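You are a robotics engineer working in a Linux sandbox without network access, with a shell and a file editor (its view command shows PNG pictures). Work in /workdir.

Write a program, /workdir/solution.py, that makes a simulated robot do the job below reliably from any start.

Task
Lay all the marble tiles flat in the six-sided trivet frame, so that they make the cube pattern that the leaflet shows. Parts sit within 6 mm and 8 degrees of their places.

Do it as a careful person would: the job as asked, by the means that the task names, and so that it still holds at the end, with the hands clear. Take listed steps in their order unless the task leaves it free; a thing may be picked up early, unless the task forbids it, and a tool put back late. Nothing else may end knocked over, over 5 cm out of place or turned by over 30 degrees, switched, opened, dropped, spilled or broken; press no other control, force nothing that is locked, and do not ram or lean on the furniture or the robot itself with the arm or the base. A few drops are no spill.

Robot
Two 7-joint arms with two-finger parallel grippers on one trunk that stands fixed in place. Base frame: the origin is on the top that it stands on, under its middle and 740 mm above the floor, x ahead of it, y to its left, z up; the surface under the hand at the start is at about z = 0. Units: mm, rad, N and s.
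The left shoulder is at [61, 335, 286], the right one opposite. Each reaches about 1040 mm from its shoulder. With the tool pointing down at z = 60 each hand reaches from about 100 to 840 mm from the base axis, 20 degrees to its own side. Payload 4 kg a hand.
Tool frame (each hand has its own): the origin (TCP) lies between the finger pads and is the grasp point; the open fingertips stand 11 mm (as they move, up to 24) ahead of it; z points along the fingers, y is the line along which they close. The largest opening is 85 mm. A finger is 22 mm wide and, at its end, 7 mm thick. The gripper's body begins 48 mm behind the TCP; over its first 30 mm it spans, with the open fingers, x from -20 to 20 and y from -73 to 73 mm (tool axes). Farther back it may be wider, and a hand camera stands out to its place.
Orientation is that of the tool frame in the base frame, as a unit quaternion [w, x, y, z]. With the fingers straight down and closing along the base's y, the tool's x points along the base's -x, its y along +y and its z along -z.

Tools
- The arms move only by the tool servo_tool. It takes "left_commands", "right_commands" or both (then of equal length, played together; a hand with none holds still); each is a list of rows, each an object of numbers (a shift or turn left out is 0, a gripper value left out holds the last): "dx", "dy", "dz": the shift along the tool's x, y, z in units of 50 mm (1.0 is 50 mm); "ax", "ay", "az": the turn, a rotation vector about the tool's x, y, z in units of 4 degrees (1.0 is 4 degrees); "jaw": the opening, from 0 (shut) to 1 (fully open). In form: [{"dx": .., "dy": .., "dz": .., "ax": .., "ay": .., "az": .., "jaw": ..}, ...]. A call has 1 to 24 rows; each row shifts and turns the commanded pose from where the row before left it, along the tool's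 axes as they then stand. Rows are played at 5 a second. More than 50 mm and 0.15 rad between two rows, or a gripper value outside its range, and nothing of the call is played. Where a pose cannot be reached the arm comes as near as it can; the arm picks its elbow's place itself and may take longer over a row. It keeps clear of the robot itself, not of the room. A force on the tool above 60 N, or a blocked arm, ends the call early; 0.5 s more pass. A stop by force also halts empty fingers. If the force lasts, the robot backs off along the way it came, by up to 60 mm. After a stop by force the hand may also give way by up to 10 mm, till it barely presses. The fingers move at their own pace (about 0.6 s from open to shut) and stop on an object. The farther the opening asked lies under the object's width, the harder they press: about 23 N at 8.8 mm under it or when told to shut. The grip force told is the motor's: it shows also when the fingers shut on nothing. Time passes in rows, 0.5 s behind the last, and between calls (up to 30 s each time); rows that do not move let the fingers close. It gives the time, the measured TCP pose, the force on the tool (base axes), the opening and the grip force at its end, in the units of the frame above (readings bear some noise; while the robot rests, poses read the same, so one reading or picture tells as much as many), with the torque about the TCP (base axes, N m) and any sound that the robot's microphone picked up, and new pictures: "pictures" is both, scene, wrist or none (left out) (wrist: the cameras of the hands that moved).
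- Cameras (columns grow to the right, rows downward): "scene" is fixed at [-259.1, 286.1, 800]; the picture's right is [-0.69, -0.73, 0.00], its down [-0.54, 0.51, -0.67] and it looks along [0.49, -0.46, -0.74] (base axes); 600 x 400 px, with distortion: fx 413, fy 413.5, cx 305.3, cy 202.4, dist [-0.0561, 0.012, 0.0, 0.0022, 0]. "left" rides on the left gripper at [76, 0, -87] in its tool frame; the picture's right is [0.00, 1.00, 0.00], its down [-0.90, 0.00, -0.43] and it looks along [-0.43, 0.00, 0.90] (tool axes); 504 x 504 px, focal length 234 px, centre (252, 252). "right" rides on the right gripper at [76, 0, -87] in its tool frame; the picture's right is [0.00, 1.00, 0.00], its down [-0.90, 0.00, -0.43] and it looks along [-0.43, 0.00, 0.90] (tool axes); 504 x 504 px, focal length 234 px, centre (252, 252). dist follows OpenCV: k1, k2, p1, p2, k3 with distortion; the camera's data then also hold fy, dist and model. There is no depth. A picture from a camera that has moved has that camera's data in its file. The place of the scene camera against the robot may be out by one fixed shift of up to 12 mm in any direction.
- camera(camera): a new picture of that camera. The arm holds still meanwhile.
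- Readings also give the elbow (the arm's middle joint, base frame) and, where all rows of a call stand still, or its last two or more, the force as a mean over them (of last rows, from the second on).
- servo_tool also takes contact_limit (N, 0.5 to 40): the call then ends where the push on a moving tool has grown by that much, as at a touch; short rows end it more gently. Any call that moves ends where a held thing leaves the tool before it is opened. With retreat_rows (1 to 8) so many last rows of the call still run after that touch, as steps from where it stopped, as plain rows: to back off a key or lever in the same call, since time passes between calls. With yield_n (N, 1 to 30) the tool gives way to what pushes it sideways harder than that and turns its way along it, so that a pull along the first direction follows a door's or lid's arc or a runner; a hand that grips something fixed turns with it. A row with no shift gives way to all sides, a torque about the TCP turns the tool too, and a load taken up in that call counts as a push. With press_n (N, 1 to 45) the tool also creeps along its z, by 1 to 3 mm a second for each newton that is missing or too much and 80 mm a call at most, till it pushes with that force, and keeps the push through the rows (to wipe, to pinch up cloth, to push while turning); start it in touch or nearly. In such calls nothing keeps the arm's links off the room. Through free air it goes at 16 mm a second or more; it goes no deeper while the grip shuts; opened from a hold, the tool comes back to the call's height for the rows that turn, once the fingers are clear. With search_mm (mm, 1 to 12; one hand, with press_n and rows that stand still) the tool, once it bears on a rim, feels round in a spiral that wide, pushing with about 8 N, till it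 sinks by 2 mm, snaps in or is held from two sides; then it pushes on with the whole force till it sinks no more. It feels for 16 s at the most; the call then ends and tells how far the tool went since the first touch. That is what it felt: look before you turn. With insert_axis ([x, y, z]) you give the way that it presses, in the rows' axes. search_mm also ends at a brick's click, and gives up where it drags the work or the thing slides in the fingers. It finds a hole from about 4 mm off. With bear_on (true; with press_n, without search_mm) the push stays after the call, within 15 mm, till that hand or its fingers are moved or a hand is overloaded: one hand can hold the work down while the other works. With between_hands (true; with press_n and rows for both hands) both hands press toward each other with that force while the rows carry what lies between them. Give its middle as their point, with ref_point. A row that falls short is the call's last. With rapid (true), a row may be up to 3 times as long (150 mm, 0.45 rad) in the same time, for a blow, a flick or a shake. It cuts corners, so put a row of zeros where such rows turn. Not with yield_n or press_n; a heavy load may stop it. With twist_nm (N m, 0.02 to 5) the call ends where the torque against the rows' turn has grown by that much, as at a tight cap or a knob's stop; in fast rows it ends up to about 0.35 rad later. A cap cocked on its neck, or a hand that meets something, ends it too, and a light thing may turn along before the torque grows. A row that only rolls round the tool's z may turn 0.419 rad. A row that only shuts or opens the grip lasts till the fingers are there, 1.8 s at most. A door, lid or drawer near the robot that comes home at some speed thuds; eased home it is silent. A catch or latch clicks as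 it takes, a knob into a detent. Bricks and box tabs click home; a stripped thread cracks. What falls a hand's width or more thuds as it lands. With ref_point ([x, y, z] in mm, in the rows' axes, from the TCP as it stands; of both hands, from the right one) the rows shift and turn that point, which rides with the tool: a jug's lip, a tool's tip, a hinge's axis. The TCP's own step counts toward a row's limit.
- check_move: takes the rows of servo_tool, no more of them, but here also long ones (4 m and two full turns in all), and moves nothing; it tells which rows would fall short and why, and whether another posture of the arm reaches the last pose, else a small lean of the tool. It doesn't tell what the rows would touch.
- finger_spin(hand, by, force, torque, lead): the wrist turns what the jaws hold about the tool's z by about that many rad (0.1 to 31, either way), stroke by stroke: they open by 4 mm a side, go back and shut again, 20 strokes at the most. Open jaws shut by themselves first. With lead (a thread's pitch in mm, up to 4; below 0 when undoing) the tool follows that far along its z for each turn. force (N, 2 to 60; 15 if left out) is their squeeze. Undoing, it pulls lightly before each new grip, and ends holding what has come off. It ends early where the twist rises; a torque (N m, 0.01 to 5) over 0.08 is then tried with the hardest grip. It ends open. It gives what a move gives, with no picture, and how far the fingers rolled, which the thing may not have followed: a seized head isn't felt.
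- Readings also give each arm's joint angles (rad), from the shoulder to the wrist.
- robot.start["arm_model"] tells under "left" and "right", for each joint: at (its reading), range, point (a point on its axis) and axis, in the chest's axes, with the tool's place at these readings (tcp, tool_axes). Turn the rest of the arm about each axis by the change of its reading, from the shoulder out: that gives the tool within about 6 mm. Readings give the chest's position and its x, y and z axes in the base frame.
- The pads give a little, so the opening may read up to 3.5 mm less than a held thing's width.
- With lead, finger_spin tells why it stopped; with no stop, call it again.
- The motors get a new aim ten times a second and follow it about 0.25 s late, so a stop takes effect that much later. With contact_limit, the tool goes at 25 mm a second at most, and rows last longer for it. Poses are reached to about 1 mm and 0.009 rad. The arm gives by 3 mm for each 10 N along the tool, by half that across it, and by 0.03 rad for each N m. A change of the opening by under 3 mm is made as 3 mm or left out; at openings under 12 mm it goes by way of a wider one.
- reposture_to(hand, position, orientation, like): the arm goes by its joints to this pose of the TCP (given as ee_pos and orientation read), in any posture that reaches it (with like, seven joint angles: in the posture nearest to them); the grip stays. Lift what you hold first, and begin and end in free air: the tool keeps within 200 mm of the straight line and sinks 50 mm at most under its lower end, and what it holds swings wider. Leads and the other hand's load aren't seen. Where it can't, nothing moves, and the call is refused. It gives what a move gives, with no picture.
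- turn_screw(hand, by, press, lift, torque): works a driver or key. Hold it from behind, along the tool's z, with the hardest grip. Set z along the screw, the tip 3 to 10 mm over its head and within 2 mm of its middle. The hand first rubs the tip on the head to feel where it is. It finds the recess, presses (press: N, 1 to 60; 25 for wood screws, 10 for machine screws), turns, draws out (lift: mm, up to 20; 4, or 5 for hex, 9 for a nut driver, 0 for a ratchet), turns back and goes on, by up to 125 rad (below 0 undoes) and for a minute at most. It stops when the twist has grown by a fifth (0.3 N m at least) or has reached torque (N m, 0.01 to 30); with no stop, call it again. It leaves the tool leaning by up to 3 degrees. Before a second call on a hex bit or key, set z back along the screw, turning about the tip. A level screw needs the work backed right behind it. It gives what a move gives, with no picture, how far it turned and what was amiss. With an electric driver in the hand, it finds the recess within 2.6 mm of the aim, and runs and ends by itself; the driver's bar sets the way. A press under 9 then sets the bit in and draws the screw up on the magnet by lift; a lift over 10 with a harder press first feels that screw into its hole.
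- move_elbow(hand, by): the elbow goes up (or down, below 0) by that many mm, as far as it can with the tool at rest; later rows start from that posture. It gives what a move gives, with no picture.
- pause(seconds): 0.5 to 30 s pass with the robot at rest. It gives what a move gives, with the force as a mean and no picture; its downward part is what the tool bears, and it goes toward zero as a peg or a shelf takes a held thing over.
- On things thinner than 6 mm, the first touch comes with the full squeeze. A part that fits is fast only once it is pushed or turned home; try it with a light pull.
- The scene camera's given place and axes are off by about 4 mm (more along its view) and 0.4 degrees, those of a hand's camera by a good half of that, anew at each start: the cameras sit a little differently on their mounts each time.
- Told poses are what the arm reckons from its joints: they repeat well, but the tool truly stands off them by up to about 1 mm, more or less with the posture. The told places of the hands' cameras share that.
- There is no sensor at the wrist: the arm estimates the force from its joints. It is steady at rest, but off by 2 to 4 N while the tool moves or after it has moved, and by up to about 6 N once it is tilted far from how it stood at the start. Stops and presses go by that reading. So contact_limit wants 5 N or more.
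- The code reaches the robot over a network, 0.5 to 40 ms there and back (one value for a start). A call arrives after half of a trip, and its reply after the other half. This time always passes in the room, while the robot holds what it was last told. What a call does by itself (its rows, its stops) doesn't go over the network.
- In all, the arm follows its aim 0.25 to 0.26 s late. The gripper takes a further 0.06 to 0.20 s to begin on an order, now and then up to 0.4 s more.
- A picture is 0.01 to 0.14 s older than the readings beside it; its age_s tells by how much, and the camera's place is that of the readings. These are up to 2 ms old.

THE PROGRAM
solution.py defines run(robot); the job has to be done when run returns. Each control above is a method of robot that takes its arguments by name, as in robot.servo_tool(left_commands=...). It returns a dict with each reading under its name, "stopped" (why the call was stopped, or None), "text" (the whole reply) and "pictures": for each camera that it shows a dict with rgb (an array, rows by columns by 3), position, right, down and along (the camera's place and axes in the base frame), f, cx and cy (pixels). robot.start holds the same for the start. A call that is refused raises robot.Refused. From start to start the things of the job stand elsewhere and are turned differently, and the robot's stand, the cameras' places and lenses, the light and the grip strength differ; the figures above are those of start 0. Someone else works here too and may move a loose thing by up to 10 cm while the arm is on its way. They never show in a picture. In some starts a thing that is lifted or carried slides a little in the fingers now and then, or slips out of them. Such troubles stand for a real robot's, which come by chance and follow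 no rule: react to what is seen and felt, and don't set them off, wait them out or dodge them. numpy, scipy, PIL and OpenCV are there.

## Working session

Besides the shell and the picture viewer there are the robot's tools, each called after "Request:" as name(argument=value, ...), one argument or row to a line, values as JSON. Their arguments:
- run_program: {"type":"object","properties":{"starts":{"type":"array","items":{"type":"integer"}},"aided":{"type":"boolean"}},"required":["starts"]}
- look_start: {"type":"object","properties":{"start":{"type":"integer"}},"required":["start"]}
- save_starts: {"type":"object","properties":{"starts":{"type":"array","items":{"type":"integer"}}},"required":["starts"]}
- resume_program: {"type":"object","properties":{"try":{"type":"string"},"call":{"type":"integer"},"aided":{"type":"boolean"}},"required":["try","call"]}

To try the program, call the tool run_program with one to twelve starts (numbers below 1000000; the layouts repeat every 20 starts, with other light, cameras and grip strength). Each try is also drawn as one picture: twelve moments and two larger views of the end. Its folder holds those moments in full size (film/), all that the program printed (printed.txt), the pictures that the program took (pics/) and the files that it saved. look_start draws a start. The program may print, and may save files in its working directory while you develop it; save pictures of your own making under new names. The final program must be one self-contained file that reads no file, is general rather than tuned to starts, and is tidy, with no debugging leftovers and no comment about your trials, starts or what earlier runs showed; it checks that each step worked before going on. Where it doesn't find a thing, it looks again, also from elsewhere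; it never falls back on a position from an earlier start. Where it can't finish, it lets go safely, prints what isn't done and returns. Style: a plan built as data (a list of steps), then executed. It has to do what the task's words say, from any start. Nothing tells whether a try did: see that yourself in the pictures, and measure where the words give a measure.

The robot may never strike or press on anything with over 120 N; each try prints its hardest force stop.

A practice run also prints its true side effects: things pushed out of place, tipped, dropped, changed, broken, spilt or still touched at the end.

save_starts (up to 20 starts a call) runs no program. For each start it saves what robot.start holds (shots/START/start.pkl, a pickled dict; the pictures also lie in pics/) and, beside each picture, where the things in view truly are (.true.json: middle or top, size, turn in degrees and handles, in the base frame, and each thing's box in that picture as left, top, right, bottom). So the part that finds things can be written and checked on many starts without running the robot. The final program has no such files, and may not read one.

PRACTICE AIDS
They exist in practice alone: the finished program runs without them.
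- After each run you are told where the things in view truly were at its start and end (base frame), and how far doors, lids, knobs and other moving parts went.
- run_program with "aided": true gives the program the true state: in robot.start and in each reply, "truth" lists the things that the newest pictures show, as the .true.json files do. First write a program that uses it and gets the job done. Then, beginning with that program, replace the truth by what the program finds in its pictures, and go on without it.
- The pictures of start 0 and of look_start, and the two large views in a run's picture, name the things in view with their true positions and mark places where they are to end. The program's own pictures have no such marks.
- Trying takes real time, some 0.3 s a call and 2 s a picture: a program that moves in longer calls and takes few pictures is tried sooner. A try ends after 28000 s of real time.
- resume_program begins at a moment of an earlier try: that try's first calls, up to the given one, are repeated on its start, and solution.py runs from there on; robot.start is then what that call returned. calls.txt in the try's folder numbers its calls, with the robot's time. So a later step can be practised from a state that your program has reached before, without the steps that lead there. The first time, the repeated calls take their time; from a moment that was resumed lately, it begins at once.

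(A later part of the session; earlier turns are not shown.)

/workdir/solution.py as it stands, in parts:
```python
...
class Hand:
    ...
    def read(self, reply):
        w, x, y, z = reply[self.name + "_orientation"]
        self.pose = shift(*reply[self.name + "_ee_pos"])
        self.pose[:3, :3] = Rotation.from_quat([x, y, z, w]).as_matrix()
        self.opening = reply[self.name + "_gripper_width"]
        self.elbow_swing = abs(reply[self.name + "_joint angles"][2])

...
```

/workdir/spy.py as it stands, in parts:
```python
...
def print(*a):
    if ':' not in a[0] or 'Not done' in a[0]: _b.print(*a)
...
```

View /tmp/s2515b.png

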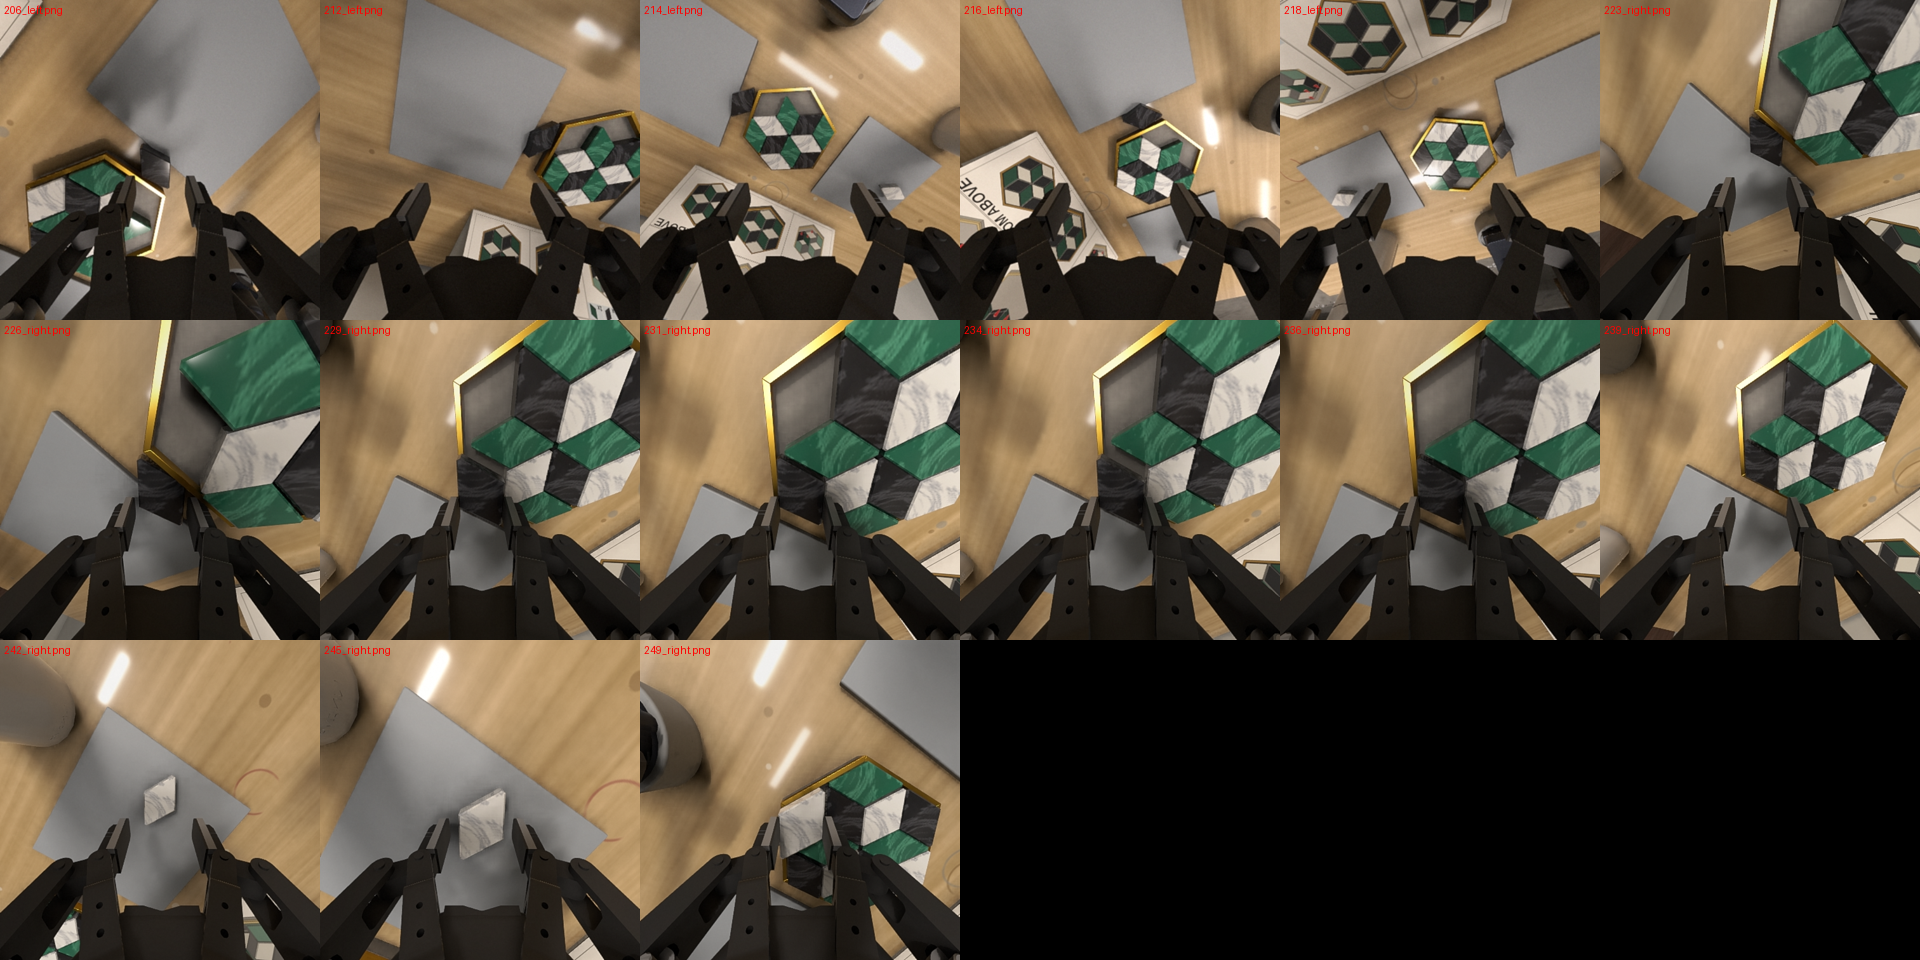

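```bash
cd /workdir && cat runs/01[67]_*/printed.txt | sed -E 's/^lay tile [0-9]+ \([a-z]+\): //; s/(white|green|black) tile/tile/' | sort | uniq -c; python -c "import ast;ast.parse(open('solution.py').read());print('ok')"; cmp solution.py final_v1.txt && echo same
```

```text
     20 All tiles lie in the frame in the cube pattern.
      1 the left hand didn't get where it was sent
      4 the tile isn't where it was seen
     15 the tile slipped out of the fingers
ok
same
```

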